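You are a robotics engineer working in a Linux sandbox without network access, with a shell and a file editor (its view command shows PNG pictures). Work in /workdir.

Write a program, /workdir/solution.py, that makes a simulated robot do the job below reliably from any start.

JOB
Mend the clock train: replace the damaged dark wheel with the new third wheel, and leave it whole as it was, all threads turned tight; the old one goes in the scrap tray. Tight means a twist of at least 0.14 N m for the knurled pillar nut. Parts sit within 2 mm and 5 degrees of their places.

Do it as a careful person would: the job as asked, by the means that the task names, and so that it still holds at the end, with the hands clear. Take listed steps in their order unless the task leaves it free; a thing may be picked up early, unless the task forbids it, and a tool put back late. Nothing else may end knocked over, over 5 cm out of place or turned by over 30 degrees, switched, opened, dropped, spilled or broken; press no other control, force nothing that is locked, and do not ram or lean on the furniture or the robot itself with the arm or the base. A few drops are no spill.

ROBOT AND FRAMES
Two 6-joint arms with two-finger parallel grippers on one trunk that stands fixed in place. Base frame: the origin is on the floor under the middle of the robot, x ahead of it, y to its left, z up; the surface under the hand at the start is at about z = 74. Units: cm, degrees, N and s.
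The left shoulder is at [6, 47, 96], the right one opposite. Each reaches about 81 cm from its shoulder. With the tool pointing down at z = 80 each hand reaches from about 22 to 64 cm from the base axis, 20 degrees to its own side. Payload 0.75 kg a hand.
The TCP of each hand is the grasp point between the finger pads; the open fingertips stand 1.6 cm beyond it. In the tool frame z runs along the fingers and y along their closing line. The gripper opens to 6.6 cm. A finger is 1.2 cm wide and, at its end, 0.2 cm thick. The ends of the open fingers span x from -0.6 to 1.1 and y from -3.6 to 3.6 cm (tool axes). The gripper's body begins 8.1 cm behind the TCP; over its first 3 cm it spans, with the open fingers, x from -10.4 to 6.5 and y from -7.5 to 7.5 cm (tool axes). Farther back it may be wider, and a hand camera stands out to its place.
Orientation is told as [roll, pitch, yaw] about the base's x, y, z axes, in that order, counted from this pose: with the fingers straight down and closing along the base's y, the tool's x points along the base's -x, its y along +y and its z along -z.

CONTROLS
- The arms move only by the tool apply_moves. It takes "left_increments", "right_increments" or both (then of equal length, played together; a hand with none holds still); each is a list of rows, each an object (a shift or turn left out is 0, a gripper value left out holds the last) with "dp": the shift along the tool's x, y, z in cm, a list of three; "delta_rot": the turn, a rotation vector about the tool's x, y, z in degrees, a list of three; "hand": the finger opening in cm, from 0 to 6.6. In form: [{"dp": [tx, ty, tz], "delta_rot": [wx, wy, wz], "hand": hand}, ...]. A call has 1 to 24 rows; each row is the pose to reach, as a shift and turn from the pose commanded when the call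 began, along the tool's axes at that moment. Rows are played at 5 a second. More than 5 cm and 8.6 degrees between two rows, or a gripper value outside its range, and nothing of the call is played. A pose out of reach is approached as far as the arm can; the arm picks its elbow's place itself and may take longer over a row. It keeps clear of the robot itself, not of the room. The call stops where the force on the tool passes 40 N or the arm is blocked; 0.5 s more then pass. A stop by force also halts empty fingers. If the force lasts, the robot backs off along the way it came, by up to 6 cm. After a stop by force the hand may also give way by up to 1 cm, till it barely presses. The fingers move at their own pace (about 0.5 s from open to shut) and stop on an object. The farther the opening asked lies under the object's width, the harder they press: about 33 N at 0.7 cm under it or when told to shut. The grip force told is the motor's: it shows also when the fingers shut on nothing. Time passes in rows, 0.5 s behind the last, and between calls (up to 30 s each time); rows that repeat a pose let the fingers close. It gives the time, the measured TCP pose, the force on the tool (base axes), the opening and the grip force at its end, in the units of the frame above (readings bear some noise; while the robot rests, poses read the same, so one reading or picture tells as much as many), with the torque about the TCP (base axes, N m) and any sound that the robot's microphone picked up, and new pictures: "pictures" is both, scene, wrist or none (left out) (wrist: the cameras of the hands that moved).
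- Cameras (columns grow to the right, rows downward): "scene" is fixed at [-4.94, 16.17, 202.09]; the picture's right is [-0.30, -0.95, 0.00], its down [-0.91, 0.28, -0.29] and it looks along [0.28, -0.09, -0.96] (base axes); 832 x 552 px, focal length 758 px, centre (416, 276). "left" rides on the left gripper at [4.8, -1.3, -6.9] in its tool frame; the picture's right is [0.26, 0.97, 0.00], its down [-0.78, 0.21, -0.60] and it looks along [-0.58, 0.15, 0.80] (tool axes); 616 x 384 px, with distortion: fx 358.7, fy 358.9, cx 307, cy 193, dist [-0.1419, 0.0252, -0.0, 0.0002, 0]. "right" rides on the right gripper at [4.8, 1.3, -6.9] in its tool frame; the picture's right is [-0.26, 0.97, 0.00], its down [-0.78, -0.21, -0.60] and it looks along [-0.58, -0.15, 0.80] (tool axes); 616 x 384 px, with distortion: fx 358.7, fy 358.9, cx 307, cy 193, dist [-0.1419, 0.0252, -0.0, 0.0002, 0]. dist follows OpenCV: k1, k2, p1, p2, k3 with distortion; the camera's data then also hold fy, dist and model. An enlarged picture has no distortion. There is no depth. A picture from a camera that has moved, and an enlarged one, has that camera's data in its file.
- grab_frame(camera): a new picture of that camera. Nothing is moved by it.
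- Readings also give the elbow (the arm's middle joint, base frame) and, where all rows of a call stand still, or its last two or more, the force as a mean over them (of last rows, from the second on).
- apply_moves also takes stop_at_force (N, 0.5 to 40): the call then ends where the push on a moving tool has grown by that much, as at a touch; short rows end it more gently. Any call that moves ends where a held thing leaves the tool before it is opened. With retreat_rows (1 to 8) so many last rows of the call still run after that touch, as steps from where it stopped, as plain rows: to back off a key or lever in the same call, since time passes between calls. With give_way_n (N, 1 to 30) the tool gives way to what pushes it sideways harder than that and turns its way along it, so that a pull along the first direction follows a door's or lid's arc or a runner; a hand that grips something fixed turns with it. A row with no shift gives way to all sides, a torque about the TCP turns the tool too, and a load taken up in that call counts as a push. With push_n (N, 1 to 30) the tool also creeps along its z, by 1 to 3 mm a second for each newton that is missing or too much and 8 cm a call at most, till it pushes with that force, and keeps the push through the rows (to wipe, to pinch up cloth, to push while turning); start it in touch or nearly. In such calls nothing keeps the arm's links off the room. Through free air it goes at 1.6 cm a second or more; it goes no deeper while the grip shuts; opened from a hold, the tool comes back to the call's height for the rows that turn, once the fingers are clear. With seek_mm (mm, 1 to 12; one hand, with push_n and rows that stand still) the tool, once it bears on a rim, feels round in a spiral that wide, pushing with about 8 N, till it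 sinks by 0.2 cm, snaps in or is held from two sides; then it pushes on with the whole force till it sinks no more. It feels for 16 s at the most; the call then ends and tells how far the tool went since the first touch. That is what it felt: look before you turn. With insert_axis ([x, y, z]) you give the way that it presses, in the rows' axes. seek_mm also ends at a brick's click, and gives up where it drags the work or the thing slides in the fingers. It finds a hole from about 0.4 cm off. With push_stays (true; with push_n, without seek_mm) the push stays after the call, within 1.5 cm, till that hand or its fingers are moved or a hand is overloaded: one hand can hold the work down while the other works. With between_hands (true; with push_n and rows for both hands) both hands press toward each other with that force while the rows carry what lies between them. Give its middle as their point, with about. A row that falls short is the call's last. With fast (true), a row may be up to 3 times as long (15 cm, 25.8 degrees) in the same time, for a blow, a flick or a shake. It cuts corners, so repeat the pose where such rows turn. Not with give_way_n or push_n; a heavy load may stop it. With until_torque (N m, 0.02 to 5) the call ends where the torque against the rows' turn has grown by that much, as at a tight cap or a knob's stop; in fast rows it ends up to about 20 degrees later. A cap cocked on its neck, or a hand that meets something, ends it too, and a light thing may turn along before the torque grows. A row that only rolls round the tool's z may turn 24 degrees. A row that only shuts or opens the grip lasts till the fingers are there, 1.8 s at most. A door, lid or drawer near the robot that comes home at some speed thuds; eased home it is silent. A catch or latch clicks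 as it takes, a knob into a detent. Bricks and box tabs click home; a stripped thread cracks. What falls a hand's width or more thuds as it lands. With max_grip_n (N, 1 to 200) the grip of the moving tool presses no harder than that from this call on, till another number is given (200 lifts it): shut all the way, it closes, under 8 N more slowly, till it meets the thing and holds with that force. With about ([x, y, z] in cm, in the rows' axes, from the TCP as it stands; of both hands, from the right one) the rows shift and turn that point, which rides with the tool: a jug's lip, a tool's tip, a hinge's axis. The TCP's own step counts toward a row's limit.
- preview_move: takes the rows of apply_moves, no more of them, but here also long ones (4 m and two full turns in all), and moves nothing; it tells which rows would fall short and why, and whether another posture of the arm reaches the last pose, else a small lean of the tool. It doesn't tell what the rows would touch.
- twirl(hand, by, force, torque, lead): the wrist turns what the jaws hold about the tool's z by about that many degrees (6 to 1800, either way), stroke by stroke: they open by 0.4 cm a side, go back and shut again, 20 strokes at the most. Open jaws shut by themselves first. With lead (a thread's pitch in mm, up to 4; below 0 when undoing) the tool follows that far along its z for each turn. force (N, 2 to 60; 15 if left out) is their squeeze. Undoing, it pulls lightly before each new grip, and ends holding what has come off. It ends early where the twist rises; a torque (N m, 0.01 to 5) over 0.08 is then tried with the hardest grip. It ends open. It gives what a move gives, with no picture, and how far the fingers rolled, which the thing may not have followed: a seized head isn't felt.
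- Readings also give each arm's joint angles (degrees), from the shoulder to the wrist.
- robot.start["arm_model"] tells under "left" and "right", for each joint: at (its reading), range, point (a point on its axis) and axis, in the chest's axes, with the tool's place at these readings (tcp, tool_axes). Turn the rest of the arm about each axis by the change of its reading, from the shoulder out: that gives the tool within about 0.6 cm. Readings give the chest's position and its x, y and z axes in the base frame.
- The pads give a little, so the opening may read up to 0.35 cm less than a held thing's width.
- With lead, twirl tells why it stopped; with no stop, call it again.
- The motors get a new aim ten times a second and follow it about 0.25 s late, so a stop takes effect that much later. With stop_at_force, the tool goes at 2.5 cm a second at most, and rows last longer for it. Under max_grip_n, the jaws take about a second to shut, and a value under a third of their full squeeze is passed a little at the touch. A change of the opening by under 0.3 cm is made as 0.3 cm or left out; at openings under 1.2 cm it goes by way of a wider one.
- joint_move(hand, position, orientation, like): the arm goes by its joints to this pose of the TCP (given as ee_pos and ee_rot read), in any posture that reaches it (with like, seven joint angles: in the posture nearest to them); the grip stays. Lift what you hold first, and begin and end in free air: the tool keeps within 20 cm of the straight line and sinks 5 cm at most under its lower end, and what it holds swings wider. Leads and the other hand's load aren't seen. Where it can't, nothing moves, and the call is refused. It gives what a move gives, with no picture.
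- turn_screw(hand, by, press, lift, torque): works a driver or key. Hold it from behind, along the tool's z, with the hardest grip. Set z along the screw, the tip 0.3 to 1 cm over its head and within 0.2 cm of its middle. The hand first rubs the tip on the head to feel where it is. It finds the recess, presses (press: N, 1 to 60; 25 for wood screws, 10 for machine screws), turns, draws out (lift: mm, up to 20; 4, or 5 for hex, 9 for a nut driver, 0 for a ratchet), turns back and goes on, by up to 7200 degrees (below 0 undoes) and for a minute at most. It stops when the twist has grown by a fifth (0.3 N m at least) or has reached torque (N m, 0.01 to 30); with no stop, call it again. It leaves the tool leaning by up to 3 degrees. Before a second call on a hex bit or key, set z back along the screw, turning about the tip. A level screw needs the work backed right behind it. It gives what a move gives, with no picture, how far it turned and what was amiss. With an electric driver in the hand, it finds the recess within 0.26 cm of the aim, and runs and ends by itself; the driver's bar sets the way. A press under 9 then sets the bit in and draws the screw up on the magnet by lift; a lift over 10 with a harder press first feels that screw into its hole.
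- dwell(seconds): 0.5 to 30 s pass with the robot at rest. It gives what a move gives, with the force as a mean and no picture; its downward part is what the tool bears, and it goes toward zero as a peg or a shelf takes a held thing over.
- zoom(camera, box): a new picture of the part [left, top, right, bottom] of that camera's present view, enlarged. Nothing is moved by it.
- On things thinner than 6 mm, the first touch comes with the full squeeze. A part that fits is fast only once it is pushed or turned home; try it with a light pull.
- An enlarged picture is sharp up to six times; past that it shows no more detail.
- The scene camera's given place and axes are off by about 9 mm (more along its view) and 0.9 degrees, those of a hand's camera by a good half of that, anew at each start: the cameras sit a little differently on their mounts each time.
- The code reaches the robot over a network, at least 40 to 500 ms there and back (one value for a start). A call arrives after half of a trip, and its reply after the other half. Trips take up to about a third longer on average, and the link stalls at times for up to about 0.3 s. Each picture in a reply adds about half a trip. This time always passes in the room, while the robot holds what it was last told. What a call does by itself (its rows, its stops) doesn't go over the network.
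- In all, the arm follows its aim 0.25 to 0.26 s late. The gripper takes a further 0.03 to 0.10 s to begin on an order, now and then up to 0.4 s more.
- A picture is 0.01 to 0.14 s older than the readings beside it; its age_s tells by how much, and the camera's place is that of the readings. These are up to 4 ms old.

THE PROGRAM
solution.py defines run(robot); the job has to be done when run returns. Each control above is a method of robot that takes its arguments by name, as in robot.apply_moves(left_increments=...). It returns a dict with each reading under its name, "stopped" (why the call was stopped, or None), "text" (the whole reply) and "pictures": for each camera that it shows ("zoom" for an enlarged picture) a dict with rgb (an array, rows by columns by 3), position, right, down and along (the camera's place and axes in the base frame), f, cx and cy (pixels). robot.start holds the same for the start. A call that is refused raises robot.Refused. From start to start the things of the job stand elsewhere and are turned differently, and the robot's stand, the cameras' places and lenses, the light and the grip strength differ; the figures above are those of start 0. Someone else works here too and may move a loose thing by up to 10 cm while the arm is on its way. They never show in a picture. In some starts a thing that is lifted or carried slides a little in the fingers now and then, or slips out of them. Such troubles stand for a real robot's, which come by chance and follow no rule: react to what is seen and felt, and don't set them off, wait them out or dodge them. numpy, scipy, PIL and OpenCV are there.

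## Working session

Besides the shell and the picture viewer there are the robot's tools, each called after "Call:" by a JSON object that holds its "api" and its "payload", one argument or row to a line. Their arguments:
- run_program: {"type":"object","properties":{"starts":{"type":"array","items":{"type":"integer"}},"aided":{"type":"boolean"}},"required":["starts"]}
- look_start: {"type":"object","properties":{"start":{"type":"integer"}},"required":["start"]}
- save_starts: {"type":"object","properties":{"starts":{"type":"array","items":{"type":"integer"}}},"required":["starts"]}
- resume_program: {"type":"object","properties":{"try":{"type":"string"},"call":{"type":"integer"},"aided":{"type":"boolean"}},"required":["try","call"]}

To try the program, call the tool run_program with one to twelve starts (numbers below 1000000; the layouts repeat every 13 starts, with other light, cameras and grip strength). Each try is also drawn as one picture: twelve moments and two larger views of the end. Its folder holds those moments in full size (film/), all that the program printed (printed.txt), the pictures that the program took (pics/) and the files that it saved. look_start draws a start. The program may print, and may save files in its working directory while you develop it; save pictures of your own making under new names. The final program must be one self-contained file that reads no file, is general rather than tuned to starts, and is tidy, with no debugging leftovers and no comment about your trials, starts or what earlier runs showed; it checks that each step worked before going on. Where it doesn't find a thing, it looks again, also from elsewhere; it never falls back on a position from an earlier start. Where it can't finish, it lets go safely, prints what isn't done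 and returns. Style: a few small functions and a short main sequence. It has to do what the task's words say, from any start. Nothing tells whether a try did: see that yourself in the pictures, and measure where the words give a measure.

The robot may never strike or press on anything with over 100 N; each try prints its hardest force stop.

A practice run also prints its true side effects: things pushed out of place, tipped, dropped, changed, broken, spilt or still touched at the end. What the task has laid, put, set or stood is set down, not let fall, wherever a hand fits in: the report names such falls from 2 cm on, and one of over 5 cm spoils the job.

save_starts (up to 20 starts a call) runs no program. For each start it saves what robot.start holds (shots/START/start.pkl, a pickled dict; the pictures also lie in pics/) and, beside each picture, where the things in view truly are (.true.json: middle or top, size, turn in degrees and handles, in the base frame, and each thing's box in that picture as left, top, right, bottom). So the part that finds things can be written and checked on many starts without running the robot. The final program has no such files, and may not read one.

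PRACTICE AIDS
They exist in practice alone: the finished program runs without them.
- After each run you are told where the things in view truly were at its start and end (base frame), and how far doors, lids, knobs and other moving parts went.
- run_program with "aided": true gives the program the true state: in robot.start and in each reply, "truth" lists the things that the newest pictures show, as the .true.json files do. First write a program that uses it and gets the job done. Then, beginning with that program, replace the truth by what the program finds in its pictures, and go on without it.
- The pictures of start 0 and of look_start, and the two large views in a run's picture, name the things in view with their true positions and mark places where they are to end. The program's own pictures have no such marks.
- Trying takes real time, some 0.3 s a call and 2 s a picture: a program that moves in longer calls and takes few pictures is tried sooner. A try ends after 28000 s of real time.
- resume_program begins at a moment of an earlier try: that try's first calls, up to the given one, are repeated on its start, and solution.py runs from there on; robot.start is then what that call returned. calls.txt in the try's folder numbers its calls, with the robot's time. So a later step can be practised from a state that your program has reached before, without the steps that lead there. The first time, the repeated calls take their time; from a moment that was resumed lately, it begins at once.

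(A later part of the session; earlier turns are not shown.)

View /tmp/a.png

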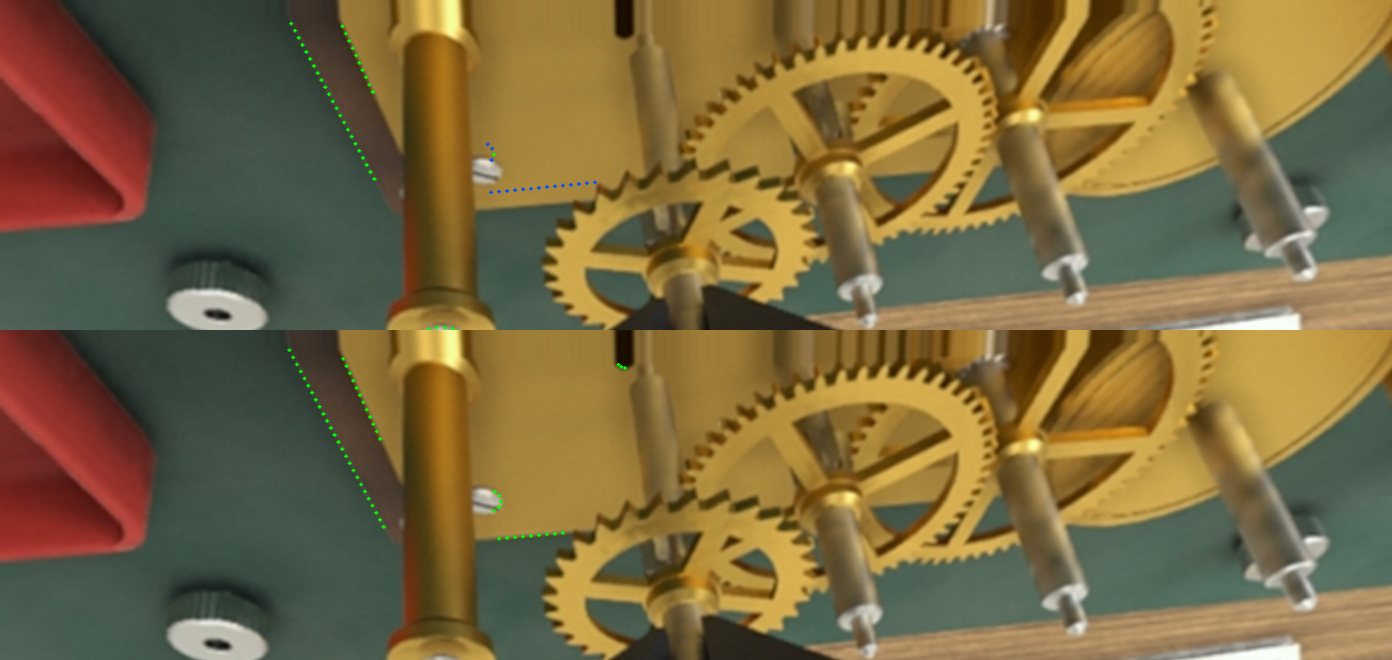

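```bash
cd /workdir; wc -l src/*.py; cat src/20_vision.py
```

```text
   108 src/10_geom.py
   312 src/20_vision.py
   118 src/30_shapes.py
   357 src/40_hand.py
   321 src/50_bench.py
   226 src/60_workshop.py
   155 src/70_plan.py
   417 src/80_steps.py
    84 src/90_main.py
  2098 total

# ---------------------------------------------------------------- pictures and outline fitting

class View:
    """A picture without distortion, its camera's pose, and a mask of the pixels that count."""

    def __init__(self, picture, gains=1):
        self.rgb = (picture['rgb'] * gains).astype(np.float32)
        self.valid = np.ones(self.rgb.shape[:2], np.uint8)
        self.f = float(picture['f'])
        self.centre = np.array([picture['cx'], picture['cy']]) - .5
        axes = np.c_[picture['right'], picture['down'], picture['along']]
        self.pose = frame(Rotation.from_matrix(axes).as_matrix(), picture['position'])
        self.contrasts = {}
        if 'dist' in picture:
            self.straighten(picture)

    def straighten(self, picture):
        lens = np.array([[self.f, 0, self.centre[0]], [0, picture['fy'], self.centre[1]], [0, 0, 1]])
        margin = np.array([40, 24])
        self.centre = self.centre + margin
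        plain = np.array([[self.f, 0, self.centre[0]], [0, self.f, self.centre[1]], [0, 0, 1]])
        size = tuple(int(n) for n in self.rgb.shape[1::-1] + 2 * margin)
        maps = cv2.initUndistortRectifyMap(lens, np.array(picture['dist'], float), None, plain, size, cv2.CV_32FC1)
        self.rgb = cv2.remap(self.rgb, *maps, cv2.INTER_CUBIC, borderMode=cv2.BORDER_REPLICATE).clip(0, 255)
        self.valid = cv2.remap(self.valid, *maps, cv2.INTER_NEAREST)

    def balance(self):
        """Gives the cutting mat, the greenest thing on the table, its usual tint; tells the colour gains for that."""
        pixels = self.project(lattice((22, -30, TABLE), (62, 30, TABLE), .7))
        colours = sample(cv2.blur(self.rgb, (3, 3)), pixels)[sample(self.valid, pixels) > 0] + 1
        warmth = colours[:, 0] / colours[:, 1] + (colours[:, 1] < 35)
        mat = np.median(colours[warmth < 1.13 * np.percentile(warmth, 5)], 0)
        gains = np.clip(np.array([.79, 1, .86]) * mat[1] / mat, .75, 1.25)
        self.rgb *= gains
        return gains

    def pixels(self, points):
        """Where points given in the camera's frame appear."""
        return points[..., :2] / np.maximum(points[..., 2:], .5) * self.f + self.centre

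    def ray(self, pixel):
        return self.pose[:3, :3] @ np.r_[(np.asarray(pixel) - self.centre) / self.f, 1]

    def project(self, points):
        """Where points of the room appear."""
        return self.pixels(carry(inverse(self.pose), points))

    def without(self, *shapes):
        """The same view, less what shapes in the room cover."""
        view = copy.copy(self)
        view.valid, view.contrasts = self.valid.copy(), {}
        for _, corners in (solid for shape in shapes for solid in shape.solids):
            if carry(inverse(self.pose), corners)[:, 2].max() > 1:
                paint(view.valid, self.project(corners), 2, 0)
        return view

    def share(self, points, material):
        """How much the visible ones of some points in the room look like a material, on average."""
        pixels = self.project(points)
        seen = sample(self.valid, pixels)
        return np.sum(likeness(sample(self.rgb, pixels), material) * seen) / max(seen.sum(), 1)

    def colour(self, points):
        """The usual colour at some points in the room."""
        return np.median(sample(self.rgb, self.project(points)), 0)

    def gleam(self, points):
        """How far some points in the room stand out in blue, as a steel arbor does from brass and mat: -1 to 1."""
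        scale = self.f / np.linalg.norm(np.reshape(points, (-1, 3))[0] - self.pose[:3, 3])
        fine, coarse = (cv2.GaussianBlur(self.rgb[..., 2], (0, 0), size * scale) for size in (.1, .5))
        return sample(np.tanh((fine - coarse) / 40) * self.valid, self.project(points))

    def contrast(self, material, step):
        """For eight directions, how far the material ends at each pixel of the picture thinned by step."""
        if (material, step) not in self.contrasts:
            like = cv2.blur(likeness(self.rgb, material).astype(np.float32), (step, step))[::step, ::step]
            both = np.dstack([like, self.valid[::step, ::step]])
            sides = np.array([cv2.warpAffine(both, np.c_[np.eye(2), 1.3 * heading(45 * k)[:2]], like.shape[::-1])
                              for k in range(8)])
            inner, outer = sides, np.roll(sides, 4, 0)
            self.contrasts[material, step] = (inner[..., 0] - outer[..., 0]) * inner[..., 1] * outer[..., 1]
        return self.contrasts[material, step]


def sample(image, pixels):
    """The image's values at an array of pixel places; 0 outside it."""
    flat = pixels.reshape(-1, 2).astype(np.float32)
    grid = np.resize(flat, (len(flat) // 1000 + 1, 1000, 2))
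    values = cv2.remap(image, grid, None, cv2.INTER_LINEAR)
    return values.reshape(-1, *image.shape[2:])[:len(flat)].reshape(pixels.shape[:-1] + image.shape[2:])


def likeness(rgb, material):
    """How much each colour looks like the material, from 0 to 1. A material may also be a colour's three numbers."""
    if material.startswith('no '):
        return 1 - likeness(rgb, material[3:])
    if material[0].isdigit():
        return ramp(np.linalg.norm(np.log((rgb + 20) / (np.array(material.split(), float) + 20)), axis=-1), .5, .12)
    red, green, blue = np.moveaxis(np.log(rgb + 4), -1, 0)
    warm, yellow, light = red - green - .03, green - blue - .04, rgb.max(-1)
    tint = np.hypot(warm, yellow)
    if material == 'mat':
        return ramp(warm, -.06, -.16)
    if material == 'wood':
        return ramp(warm, -.1, .05)
    if material == 'red':
        return ramp(warm, .45, .65) * ramp(yellow, .45, .3)
    if material == 'brass':
        glare = ramp(light, 195, 225) * ramp(warm, .17, .1) * ramp(yellow, .13, .22)
        return np.maximum(ramp(yellow, .36, .55) * ramp(light, 35, 60), glare)
    if material == 'bright':
        return np.maximum(likeness(rgb, 'brass'), ramp(rgb[..., :2].min(-1), 200, 230))
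    if material == 'dark':
        return ramp(warm, -.02, .08) * ramp(warm, .65, .45) * ramp(light, 150, 110)
    if material == 'paper':
        return ramp(tint, .3, .16) * ramp(light, 120, 150)
    if material == 'steel':
        return ramp(tint, .3, .16) * ramp(warm, -.17, -.09) * ramp(light, 55, 95)
    if material == 'arbor':
        return ramp(warm, -.19, -.09) * ramp(warm, .6, .4) * ramp(yellow, .26, .14) * ramp(light, 40, 60)
    return ramp(tint, .22, .12) * ramp(light, 125, 85)


class Shape:
    """Convex solids, each a material and its corners. A solid hides those before it in the list.

    One with the material None only hides.
    """

    def __init__(self, solids):
        self.solids = solids
        self.points = np.vstack([corners for _, corners in solids])
        self.ends = np.cumsum([0] + [len(corners) for _, corners in solids])

    def __add__(self, other):
        return Shape(self.solids + other.solids)

    def moved(self, pose):
        return Shape([(material, carry(pose, corners)) for material, corners in self.solids])


def paint(mask, pixels, margin, value):
    hull = cv2.convexHull(pixels.clip(-5000, 5000).round().astype(np.int32))
    cv2.fillConvexPoly(mask, hull, value)
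    if margin:
        cv2.polylines(mask, [hull], True, value, 2 * margin)


class Outline:
    """Probes along the visible outline of a shape whose corners appear at the given pixels."""

    def __init__(self, valid, shape, pixels, spacing=4):
        free = valid.copy()
        rows, self.materials = [np.zeros((0, 4))], [material for material, _ in shape.solids]
        for index in reversed(range(len(shape.solids))):
            own = pixels[shape.ends[index]:shape.ends[index + 1]]
            if self.materials[index]:
                rows.append(self.probes(own, shape.ends[index], index, free, spacing))
            paint(free, own, int(spacing > 3) * 2, 0)
        rows = np.vstack(rows)
        self.first, self.second, self.solid = rows[:, :3].astype(int).T
        self.share = rows[:, 3:]
        along = pixels[self.second] - pixels[self.first]
        self.along = along / np.linalg.norm(along, axis=1, keepdims=True)
        self.normal = self.along[:, ::-1] * [1, -1]

    @staticmethod
    def probes(own, offset, index, free, spacing):
        first = cv2.convexHull(own.astype(np.float32), returnPoints=False)[:, 0]
        second = np.roll(first, -1)
        run = np.r_[0, np.cumsum(np.linalg.norm(own[second] - own[first], axis=1))]
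        steps = np.linspace(0, run[-1], int(np.clip(run[-1] / spacing, 16, 1500)), endpoint=False)
        side = np.searchsorted(run, steps, 'right').clip(1, len(first)) - 1
        share = (steps - run[side]) / np.maximum(np.diff(run)[side], 1e-9)
        at = own[first[side]] + share[:, None] * (own[second[side]] - own[first[side]])
        rows = np.c_[first[side] + offset, second[side] + offset, np.full(len(side), index), share]
        return rows[sample(free, at) > 0]

    def at(self, pixels):
        return pixels[self.first] * (1 - self.share) + pixels[self.second] * self.share

    def likeness(self, colours):
        """For colours in rows, one row a probe: their likeness to that probe's material."""
        result = np.zeros(colours.shape[:-1])
        for index in np.unique(self.solid):
            result[self.solid == index] = likeness(colours[self.solid == index], self.materials[index])
        return result


def find_edges(view, outline, pixels, reach):
    """For each probe, the best edge within reach along its normal, and how sure it is.

    Colours are averaged along the edge in favour of the material, so that a row of teeth reads as its tips.
    """
    at = outline.at(pixels)
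    steps = np.arange(-reach - 3, reach + 4)
    line = at[:, None] + steps[:, None] * outline.normal[:, None]
    strip = sample(view.rgb, line[:, :, None] + np.arange(-4.5, 5, 1.5)[:, None] * outline.along[:, None, None])
    weights = (outline.likeness(strip) ** 2 + .03) * [.2, .3, .6, 1, .6, .3, .2]
    colours = np.sum(strip * weights[..., None], 2) / weights.sum(2)[..., None]
    like = outline.likeness(colours)
    slope = np.linalg.norm(colours[:, 2:] - colours[:, :-2], axis=2) / (colours[:, 1:-1].max(2) + 60)
    inner, outer = np.maximum(like[:, :-6], like[:, 1:-5]), np.minimum(like[:, 6:], like[:, 5:-1])
    peak = (slope[:, 2:-2] >= slope[:, 1:-3]) & (slope[:, 2:-2] >= slope[:, 3:-1])
    score = np.minimum(slope[:, 2:-2], .4) * peak * (inner - outer).clip(0) * sample(view.valid, line[:, 6:])
    best = np.argmax(score * (1 - .5 * (steps[3:-3] / reach) ** 2), 1)
    row = np.arange(len(at))
    before, here, after = (slope[row, best + k] for k in (1, 2, 3))
    fine = ((before - after) / np.minimum(2 * (before + after - 2 * here), -1e-6)).clip(-.5, .5)
    return at + (best - reach + fine)[:, None] * outline.normal, ramp(score[row, best], .01, .08)


class Fit:
    """Fits parameters to outlines. Each term is (view, shape, its corners in the camera's frame by parameters).

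    spread is how far each parameter may lie from 0. After the fit, support is the share of the outline
    that lies on edges, count their number and doubt the parameters' covariance.
    """

    def __init__(self, terms, spread, start=None, reaches=(10, 6, 3, 3)):
        self.terms, self.spread = terms, np.asarray(spread, float)
        self.x = np.zeros(len(spread)) if start is None else np.array(start, float)
        for reach in reaches:
            self.matches = [self.match(term, reach) for term in terms]
            self.solve(max(.7, reach / 5))
        sure = np.concatenate([sure for _, _, sure in self.matches])
        self.count = float(np.sum(sure * (np.abs(self.misses(self.x)) < 1.5)))
        self.support = self.count / max(len(sure), 1)
        self.merit = self.count * self.support

    def match(self, term, reach):
        view, shape, corners = term
        pixels = view.pixels(corners(self.x))
        outline = Outline(cv2.erode(view.valid, np.ones((5, 5), np.uint8), borderValue=0), shape, pixels)
        return (outline, *find_edges(view, outline, pixels, reach))

    def misses(self, x):
        return np.concatenate([np.sum((outline.at(view.pixels(corners(x))) - edges) * outline.normal, 1)
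                               for (view, _, corners), (outline, edges, _) in zip(self.terms, self.matches)])

    def solve(self, tolerance):
        sure = np.concatenate([sure for _, _, sure in self.matches])
        prior, misses = np.diag(self.spread ** -2), self.misses(self.x)
        slopes = np.array([(self.misses(self.x + step) - misses) / 1e-4 for step in np.eye(len(self.x)) * 1e-4]).T
        for _ in range(6):
            weighted = slopes.T * (.15 * sure / (1 + (misses / tolerance) ** 2) / tolerance ** 2)
            self.doubt = np.linalg.inv(weighted @ slopes + prior)
            self.x = self.x - self.doubt @ (weighted @ misses + prior @ self.x)
            misses = self.misses(self.x)


def best_slide(view, shape, pixels, reach, step):
    """The slide across the picture that lays a shape's outline best on its materials' borders, and its score."""
    outline = Outline(np.ones_like(view.valid), shape, pixels, spacing=2 * step)
    span = int(reach / step)
    score = np.zeros((2 * span + 1, 2 * span + 1), np.float32)
    ways = np.round(bearing(outline.normal.T) / 45).astype(int) % 8
    for (x, y), way, solid in zip((outline.at(pixels) / step).round().astype(int) - span, ways, outline.solid):
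        patch = view.contrast(outline.materials[solid], step)[way, max(y, 0):y + 2 * span + 1, max(x, 0):x + 2 * span + 1]
        score[max(-y, 0):, max(-x, 0):][:len(patch), :patch.shape[1]] += patch
    score = cv2.GaussianBlur(score, (3, 3), .7) / (len(ways) + 10)
    return (np.array(np.unravel_index(score.argmax(), score.shape)[::-1]) - span) * step, score.max()


def as_seen(shape_from, pose, eye):
    """A thing's shape as it looks from a point. shape_from takes that point and the way up, in the thing's frame."""
    return shape_from(carry(inverse(pose), eye), pose[2, :3])


def slide_along_table(view, shape_from, pose, reach):
    """Slides a thing by up to reach cm to where the view shows it best: its score, and its pose there."""
    shape = as_seen(shape_from, pose, view.pose[:3, 3]).moved(pose)
    middle = shape.points.mean(0)
    scale = view.f / max(carry(inverse(view.pose), middle)[2], 5)
    slide, score = best_slide(view, shape, view.project(shape.points), reach * scale, int(.17 * scale + .5) or 1)
    ray = view.ray(view.project(middle) + slide)
    return score, shifted(pose, view.pose[:3, 3] + ray * (middle[2] - view.pose[2, 3]) / ray[2] - middle)


def refine(view, shape_from, pose, pivot, spread, reaches=(8, 5, 3, 3)):
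    """Fits a thing's pose, which may change by spread along and about the axes of the pose pivot."""
    shape = as_seen(shape_from, pose, view.pose[:3, 3])
    before, after = inverse(view.pose) @ pivot, inverse(pivot) @ pose
    points = carry(after, shape.points)
    fit = Fit([(view, shape, lambda x: carry(before @ nudged(np.eye(4), x), points))], spread, reaches=reaches)
    fit.pose = pivot @ nudged(np.eye(4), fit.x) @ after
    return fit


def between_pads(view, shape_from, pose, tool, tilts):
    """The pose of a held thing, which may have slid and tilted between the pads, or None."""
    pads = tool @ frame(position=FINGERTIP - UP * .4)
    starts = [shifted(swung(pose, pads[:3, 3], pads[:3, 1] * tilt), pads[:3, 0] * slide)
              for tilt in tilts for slide in (0, -.5, .5)]
    fits = [refine(view, shape_from, start, pads, [.3, .05, .3, 1.2, 8, 1.2], (14, 9, 5, 3, 3)) for start in starts]
    fit = max(fits, key=lambda each: each.merit)
    return fit.pose if fit.merit > 15 else None


def candidates(view, shape_from, guesses, reach):
    """The guessed poses, each slid to its best place, the likeliest first."""
    slid = [slide_along_table(view, shape_from, pose, reach) for pose in guesses]
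    return [pose for _, pose in sorted(slid, key=lambda each: -each[0])]


def locate(view, shape_from, guesses, reach, spread):
    """The best fit of a thing within reach of a guessed pose. The guesses are listed rest by rest, the usual first."""
    middle = shape_from(UP * 50, UP).points.mean(0)
    fits = [(refine(view, shape_from, pose, frame(position=carry(pose, middle)), spread, (12, 8, 5, 3, 3)), rank)
            for rank, poses in enumerate(guesses) for pose in candidates(view, shape_from, poses, reach)[:4 if rank == 0 else 2]]
    return max(fits, key=lambda each: each[0].merit * (.75 if each[1] else 1))[0]
```

```bash
cd /workdir; cat src/40_hand.py
```

```text
# ---------------------------------------------------------------- the arms

MOVING_JOINTS = [0, 1, 3, 4, 5, 6]
TRUNK_FRONT, TRUNK_TOP, LINK_RADIUS = 18.8, 86., 6.5


class Chain:
    """An arm's kinematics, from the model that the robot gives."""

    def __init__(self, start, side):
        model = start['arm_model'][side]
        chest = frame(np.array(start['chest axes']).T, start['chest position'])
        self.at, self.limits = (np.array(model[key], float)[MOVING_JOINTS] for key in ('at', 'range'))
        self.points = carry(chest, model['point'])[MOVING_JOINTS]
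        self.axes = np.array([unit(chest[:3, :3] @ model['axis'][j]) for j in MOVING_JOINTS])
        self.tool = chest @ frame(Rotation.from_matrix(np.array(model['tool_axes']).T).as_matrix(), model['tcp'])
        self.shoulder = self.points[1]
        self.arm_length = sum(np.linalg.norm(self.points[b] - self.points[a]) for a, b in ((1, 2), (2, 4)))
        self.hand_length = np.linalg.norm(self.tool[:3, 3] - self.points[4])

    def skeleton(self, joints):
        """The tool's pose, and the places and axes of the joints."""
        pose, points, axes = np.eye(4), [], []
        for point, axis, rotation in zip(self.points, self.axes, turn(self.axes * (joints - self.at)[:, None])):
            points.append(carry(pose, point))
            axes.append(pose[:3, :3] @ axis)
            pose = pose @ frame(rotation, point - rotation @ point)
        return pose @ self.tool, points, axes

    def forward(self, joints):
        """The tool's pose, and its change (as nudged takes it) for a degree of each joint."""
        pose, points, axes = self.skeleton(joints)
        return pose, np.c_[np.radians(np.cross(axes, pose[:3, 3] - points)), axes].T

    def slack(self, pose):
        """How much farther the arm could stretch toward the wrist's place."""
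        wrist = pose[..., :3, 3] - self.hand_length * pose[..., :3, 2]
        return self.arm_length - np.linalg.norm(wrist - self.shoulder, axis=-1)

    def usual_joints(self, goal):
        """A first guess of the joint angles for a pose."""
        outward = bearing(goal[:3, 3] - self.hand_length * goal[:3, 2] - self.shoulder)
        sense = np.sign(self.axes[0, 2])
        return np.array([sense * outward, 25, 60, 0, 85, wrap(sense * (outward - yaw_of(goal)))])

    def solve(self, goal, joints):
        """Joint angles near the given ones that reach the goal, or None."""
        if self.slack(goal) < .02:
            return None
        joints = np.array(joints, float)
        for _ in range(25):
            pose, slopes = self.forward(joints)
            miss = difference(goal, pose)
            if np.abs(miss).max() < 1e-3:
                joints[5] = wrap(joints[5])
                inside = np.all((joints > self.limits[:, 0] + 3) & (joints < self.limits[:, 1] - 3))
                return joints if inside else None
            step = np.linalg.solve(slopes.T @ slopes + 1e-7 * np.eye(6), slopes.T @ miss)
            joints += step * min(1, 25 / np.abs(step).max())
            joints[2] = max(joints[2], 3)
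        return None


class Hand:
    """One arm with its gripper and camera.

    The readings are off, so their error is learnt from pictures of the movement: joint offsets, a shift
    of the base, and a rest that holds only near the last picture. The joints stick, so each is aimed beyond
    its goal by the lag that it has shown in that direction.
    """
    ERROR_SPREAD = np.r_[1.5, 1.5, 1.5, 3, 3, 3, 1.8, 1.8, .5, .07, .07, .07, .25, .25, .25]

    def __init__(self, robot, side):
        self.robot, self.side = robot, side
        self.chain = Chain(robot.start, side)
        self.error, self.error_doubt = np.zeros(15), np.diag(self.ERROR_SPREAD ** 2)
        self.lag = np.array([[-.29, -1.9, -1.05, -.1, -.08, -.25], [.29, -.45, -.12, .1, .08, .25]])
        self.take(robot.start)
        self.aim = None
        self.last_sight = self.reading
        self.mount = inverse(self.reading) @ View(robot.start['pictures'][side]).pose
        self.gains = np.ones(3)
        self.home = tool_pose(self.chain.shoulder + (38, 0, 13), 0, 0)
        self.part, self.hold = None, None

    def take(self, reply):
        value = {key[len(self.side) + 1:]: item for key, item in reply.items() if key.startswith(self.side + '_')}
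        self.reply = reply
        self.reading = frame(Rotation.from_euler('xyz', value['ee_rot'], degrees=True).as_matrix() @ TOOL_DOWN,
                             value['ee_pos'])
        self.gap, self.squeeze = value['finger_gap'], value['grasp_force']
        self.force, self.torque = np.array(value['wrist_force']), np.array(value['ft_torque'])
        joints = np.array(value['joint angles'])[MOVING_JOINTS]
        finer = self.chain.solve(self.reading, joints)
        self.joints = joints if finer is None or np.abs(finer - joints).max() > 1 else finer

    def error_map(self, joints):
        return np.c_[self.chain.forward(joints)[1], np.eye(6)[:, :3], np.eye(6)]

    @property
    def pose(self):
        """Where the tool truly is."""
        return nudged(self.reading, self.error_map(self.joints) @ self.error)

    def pose_at(self, joints):
        return nudged(self.chain.forward(joints)[0], self.error_map(joints) @ self.error)

    def clear_of_trunk(self, joints, gap):
        points = carry(self.chain.forward(joints)[0], np.vstack([finger_points(round(gap, 1)), GRIPPER_BODY]))
        return not np.any((points[:, 0] < TRUNK_FRONT) & (points[:, 2] < TRUNK_TOP))

    def hides(self, pose, eye, points):
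        """The share of some points that the arm hides from an eye, with the tool at a pose."""
        joints = self.chain.skeleton(self.joints_for(pose))[1][1:] + [pose[:3, 3]]
        links = np.vstack(np.linspace(joints[:-1], joints[1:], 8)) - eye
        along = np.maximum(links @ unit(points - eye).T, 0)
        return np.mean(np.min(np.sum(links ** 2, 1)[:, None] - along ** 2, 0) < LINK_RADIUS ** 2)

    def lowest_points(self):
        """Points on the fingers and their load, in the tool's frame."""
        return np.vstack([finger_points(round(self.gap, 1))] + ([self.load.points] if self.part else []))

    @property
    def load(self):
        """The shape of the part that is held, in the tool's frame."""
        return self.part.shape(carry(inverse(self.hold), self.mount[:3, 3]), UP).moved(self.hold)

    def joints_for(self, goal, near=None):
        """The joint readings at which the tool is truly at the goal, or None."""
        joints = self.chain.usual_joints(goal) if near is None else near
        for _ in range(3 if near is None else 2):
            if joints is not None:
                joints = self.chain.solve(nudged(goal, -self.error_map(joints) @ self.error), joints)
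        return joints

    def doubt_here(self):
        """Lets the local part of the error fade with the way gone since the last picture."""
        gone = difference(self.reading, self.last_sight)
        keep = np.r_[np.ones(9), np.full(6, .9 * np.exp(-np.linalg.norm(gone / [8, 8, 8, 30, 30, 30])))]
        self.error = self.error * keep
        self.error_doubt = self.error_doubt * np.outer(keep, keep) + np.diag((1 - keep ** 2) * self.ERROR_SPREAD ** 2)
        self.last_sight = self.reading
        slopes = self.error_map(self.joints)
        return slopes @ self.error_doubt @ slopes.T

    def learn(self, change, doubt):
        """Takes in that the tool was seen at nudged(self.pose, change)."""
        slopes = self.error_map(self.joints)
        gain = self.error_doubt @ slopes.T @ np.linalg.inv(slopes @ self.error_doubt @ slopes.T + doubt)
        self.error = self.error + gain @ change
        self.error_doubt = self.error_doubt - gain @ slopes @ self.error_doubt

    def jump(self, pose):
        """Goes to a pose as read, which makes the commanded pose known."""
        angles = Rotation.from_matrix(pose[:3, :3] @ TOOL_DOWN).as_euler('xyz', degrees=True)
        like = np.insert(self.joints, 2, 0).tolist()
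        self.take(self.robot.joint_move(hand=self.side, position=pose[:3, 3].tolist(), orientation=angles.tolist(),
                                        like=like))
        self.aim = self.chain.solve(pose, self.joints)

    def stay(self):
        """Makes the commanded pose known again, as one that leaves the joints where they are."""
        self.jump(self.chain.forward(self.joints + self.lag.mean(0))[0])

    def play(self, aims, gap=None, fast=False, **options):
        """Commands a row for each set of joint angles, more where the step is long; tells whether all were played."""
        rows, start = [], self.aim
        for aim in aims:
            count = self.rows_between(start, aim, *((13, 25.4) if fast else (4.6, 8.2)))
            rows += list(np.linspace(start, aim, count + 1)[1:])
            start = aim
        for first in range(0, len(rows), 24):
            back = inverse(self.chain.forward(self.aim)[0])
            steps = [back @ self.chain.forward(row)[0] for row in rows[first:first + 24]]
            increments = [{'dp': step[:3, 3].tolist(), 'delta_rot': turn_of(step[:3, :3]).tolist(),
                           **({} if gap is None else {'hand': float(gap)})} for step in steps]
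            self.take(self.robot.apply_moves(**{self.side + '_increments': increments}, fast=fast, **options))
            self.aim, stopped = rows[first:first + 24][-1], self.reply['stopped']
            if stopped or 'push_n' in options:
                self.stay()
            if self.part and gap is None and self.gap < self.part.width - .4:
                part, self.part = self.part, None
                raise Lost(f'the {part.name} slipped out of the fingers')
            if stopped:
                return False
        return True

    def rows_between(self, start, end, shift, swing):
        """How many rows it takes from one set of joint angles to another, by at most so much a row."""
        poses = [self.chain.forward(q)[0] for q in np.linspace(start, end, int(np.abs(end - start).max() / 30) + 2)]
        steps = np.array([difference(b, a) for a, b in zip(poses, poses[1:])])
        size = max(np.linalg.norm(steps[:, :3], axis=1).max() / shift, np.linalg.norm(steps[:, 3:], axis=1).max() / swing)
        return max(1, int(np.ceil(size * len(steps) * (1 if len(steps) == 1 and size <= 1 else 1.06))))

    def aim_at(self, joints, before):
        """What to command to get from one set of joint angles to another."""
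        return joints + self.lag.mean(0) + np.clip((joints - before) / .03, -1, 1) * (self.lag[1] - self.lag[0]) / 2

    def note_lag(self, before, ways):
        """Learns from the joints that were to move in free air, each up (1) or down (-1)."""
        for j in np.flatnonzero(ways):
            edge = int(ways[j] > 0)
            change = self.aim[j] - self.joints[j] - self.lag[edge, j]
            if (self.joints[j] - before[j]) * ways[j] > .1 or change * ways[j] > 0 or j > 2:
                self.lag[edge, j] += .25 * np.clip(change, -.6, .6)
                self.lag[1 - edge, j] += (.25 if j > 2 else .1) * np.clip(change, -.6, .6)

    def aims_along(self, path, least=0.):
        """What to command for a path of joint angles; a joint that moves by less than least in all is left slack."""
        return [self.aim_at(b, np.where(np.ptp(path, axis=0) > least, a, b)) for a, b in zip(path, path[1:])]

    def follow(self, path, speed=4., free=True, **options):
        """Goes through a list of joint angles, by speed cm a row."""
        rows = [self.joints]
        for joints in path:
            count = self.rows_between(rows[-1], joints, speed, min(7.5, 4 * speed))
            rows += list(np.linspace(rows[-1], joints, count + 1)[1:])
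        aims = self.aims_along(rows)
        done = self.play(aims + aims[-1:], **options)
        if free and done and np.abs(self.joints - path[-1]).max() > 3.5:
            self.stay()
            done = self.play([self.aim_at(path[-1], self.joints)] * 2)
        if free and (not done or np.abs(self.joints - path[-1]).max() > 5):
            self.stay()
            raise Failed(f'the {self.side} arm was held up on its way')
        if free:
            last_leg = path[-1] - ([rows[0]] + list(path))[-2]
            self.note_lag(rows[0], np.sign(last_leg) * (np.abs(last_leg) > .3))
        return done

    def straight(self, start, goal, joints):
        """The joint angles along the straight way between two true poses, or None."""
        way, path = difference(goal, start), [joints]
        count = int(max(np.linalg.norm(way[:3]) / 3, np.linalg.norm(way[3:]) / 8)) + 1
        for share in np.arange(1, count + 1) / count:
            path.append(self.joints_for(nudged(start, way * share), path[-1]))
            if path[-1] is None:
                return None
        return path[1:]

    def line(self, goal, **options):
        """Goes straight to a true pose."""
        path = self.straight(self.pose, goal, self.joints)
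        if path is None:
            raise Failed(f'a place is out of the {self.side} arm\'s reach')
        return self.follow(path, **options)

    def slopes_at(self, point):
        """How a point of the tool shifts, and how the tool turns, for a degree of each joint."""
        pose, slopes = self.chain.forward(self.joints)
        slopes[:3] += np.radians(np.cross(slopes[3:].T, pose[:3, :3] @ point)).T
        return slopes

    def settle(self, goal, point=FINGERTIP, across=.07, height=.12, twist=1.5, tries=5):
        """Brings a point of the tool to its place in the goal pose; the wrist takes up what the arm cannot."""
        target = carry(goal, point)
        for _ in range(tries):
            pose = self.pose
            miss = np.r_[target - carry(pose, point), difference(goal, pose)[3:]]
            if np.linalg.norm(miss[:2]) < across and abs(miss[2]) < height and np.linalg.norm(miss[3:]) < twist:
                return True
            step = self.best_step(self.slopes_at(point), miss, np.r_[across / 3, across / 3, height, [twist / 2] * 3])
            before = self.joints
            if not self.play([self.aim_at(before + step, before)]):
                return False
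            self.note_lag(before, np.sign(step))
        return False

    @staticmethod
    def best_step(slopes, miss, tolerance):
        """The joint step that best cancels a miss, leaving out the joints that would have too little to do."""
        least, used = np.array([.15, .15, .25, 0, 0, .3]), np.ones(6, bool)
        while True:
            step = np.zeros(6)
            step[used] = np.linalg.lstsq(slopes[:, used] / tolerance[:, None], miss / tolerance, rcond=None)[0]
            idle = used & (np.abs(step) < least)
            if not idle.any():
                return step
            used[np.argmax(np.where(idle, 1 - np.abs(step) / (least + 1e-9), -1))] = False

    def relax(self):
        """Stops pressing on what the tool touches."""
        self.play([self.joints + self.lag.mean(0)])

    def grip(self, gap):
        self.play([self.aim] * 2, gap)

    def seize(self, part, grasp):
        """Notes that the fingers have shut on a part, which they were to take with a grasp."""
        slide = difference(inverse(self.pose) @ part.pose, inverse(grasp)) * [1, 0, 1, 0, 1, 0]
        self.part, self.hold = part, nudged(inverse(grasp), slide)

    def picture(self):
        view = View(self.robot.grab_frame(camera=self.side)['pictures'][self.side], self.gains)
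        view.pose = self.pose @ self.mount
        return view

    def unhidden(self, view):
        """A picture of this hand less what the fingers and their load hide."""
        shape = fingers_shape(self.gap) + self.load if self.part else fingers_shape(self.gap)
        return view.without(shape.moved(self.pose))

    def find_mount(self, latest):
        """Finds how the camera sits, from the open fingers in its first and its latest picture."""
        views = [View(self.robot.start['pictures'][self.side], self.gains), latest]
        shape, given = fingers_shape(self.gap), self.mount
        trials = []
        for depth in np.arange(-1.5, 1.6, .3):
            points = carry(inverse(shifted(given, given[:3, 2] * depth)), shape.points)
            for view in views:
                slide, score = best_slide(view, shape, view.pixels(points), 64, 3)
                trials.append((score, given[:3, 2] * depth - given[:3, :2] @ slide / view.f * points[0, 2]))
        terms = [(view, shape, lambda x: carry(inverse(nudged(given, x)), shape.points)) for view in views]
        fits = [Fit(terms, [.6] * 3 + [.35] * 3, np.r_[shift, 0, 0, 0], (16, 10, 5, 3, 3))
                for _, shift in sorted(trials, key=lambda trial: -trial[0])[:4]]
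        best = max(fits, key=lambda fit: fit.support)
        if best.support > .6:
            self.mount = nudged(given, best.x)
        return best.support > .6

    def sight(self, view, shape):
        """Corrects the tool's place, and the view's, from a picture of a shape that stands in the room."""
        spread = np.sqrt(np.diag(self.doubt_here())) + [.08, .08, .08, .3, .3, .3]
        pose, seen = self.pose, self.unhidden(view)
        terms = [(seen, shape, lambda x: carry(inverse(nudged(pose, x) @ self.mount), shape.points))]
        fits = [Fit(terms, spread, reaches=(8, 5, 3, 3))]
        lost = spread[3:].max() > 1.5
        if lost or fits[0].support < .5:
            for yaw in (-7, -3.5, 0, 3.5, 7) if lost else (0,):
                turned = swung(pose, shape.points.mean(0), UP * yaw)
                pixels = seen.pixels(terms[0][2](difference(turned, pose)))
                slide, _ = best_slide(seen, shape, pixels, 130 if lost else 40, 4)
                camera = turned @ self.mount
                swing = camera[:3, :2] @ np.degrees([slide[1], -slide[0]]) / view.f
                start = difference(swung(turned, camera[:3, 3], swing), pose)
                fits.append(Fit(terms, spread + [.2, .2, .2, .7, .7, .7], start, (20, 12, 8, 5, 3, 3)))
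        fit = max(fits, key=lambda each: each.merit)
        if fit.support < (.55 if lost else .4) or fit.count < (120 if lost else 20):
            return False
        self.learn(fit.x, fit.doubt + np.diag([.01, .01, .01, .03, .03, .03]) ** 2)
        view.pose = self.pose @ self.mount
        return True

    def gauge(self, view):
        """Measures how the held part sits between the pads; tells whether it was seen well enough."""
        seen = self.part.seen_in(self, view, self.pose @ self.hold)
        if seen is not None:
            self.hold = inverse(self.pose) @ seen
        return seen is not None

    def feel(self, point, place):
        """Corrects the tool's place from the fingers having shut on something fixed, midway between them."""
        self.doubt_here()
        across = np.r_[self.pose[:3, 1], 0, 0, 0]
        miss = (place - carry(self.pose, point)) @ across[:3]
        self.learn(miss * across, 1e3 * (np.eye(6) - np.outer(across, across)) + .06 ** 2 * np.eye(6))
```

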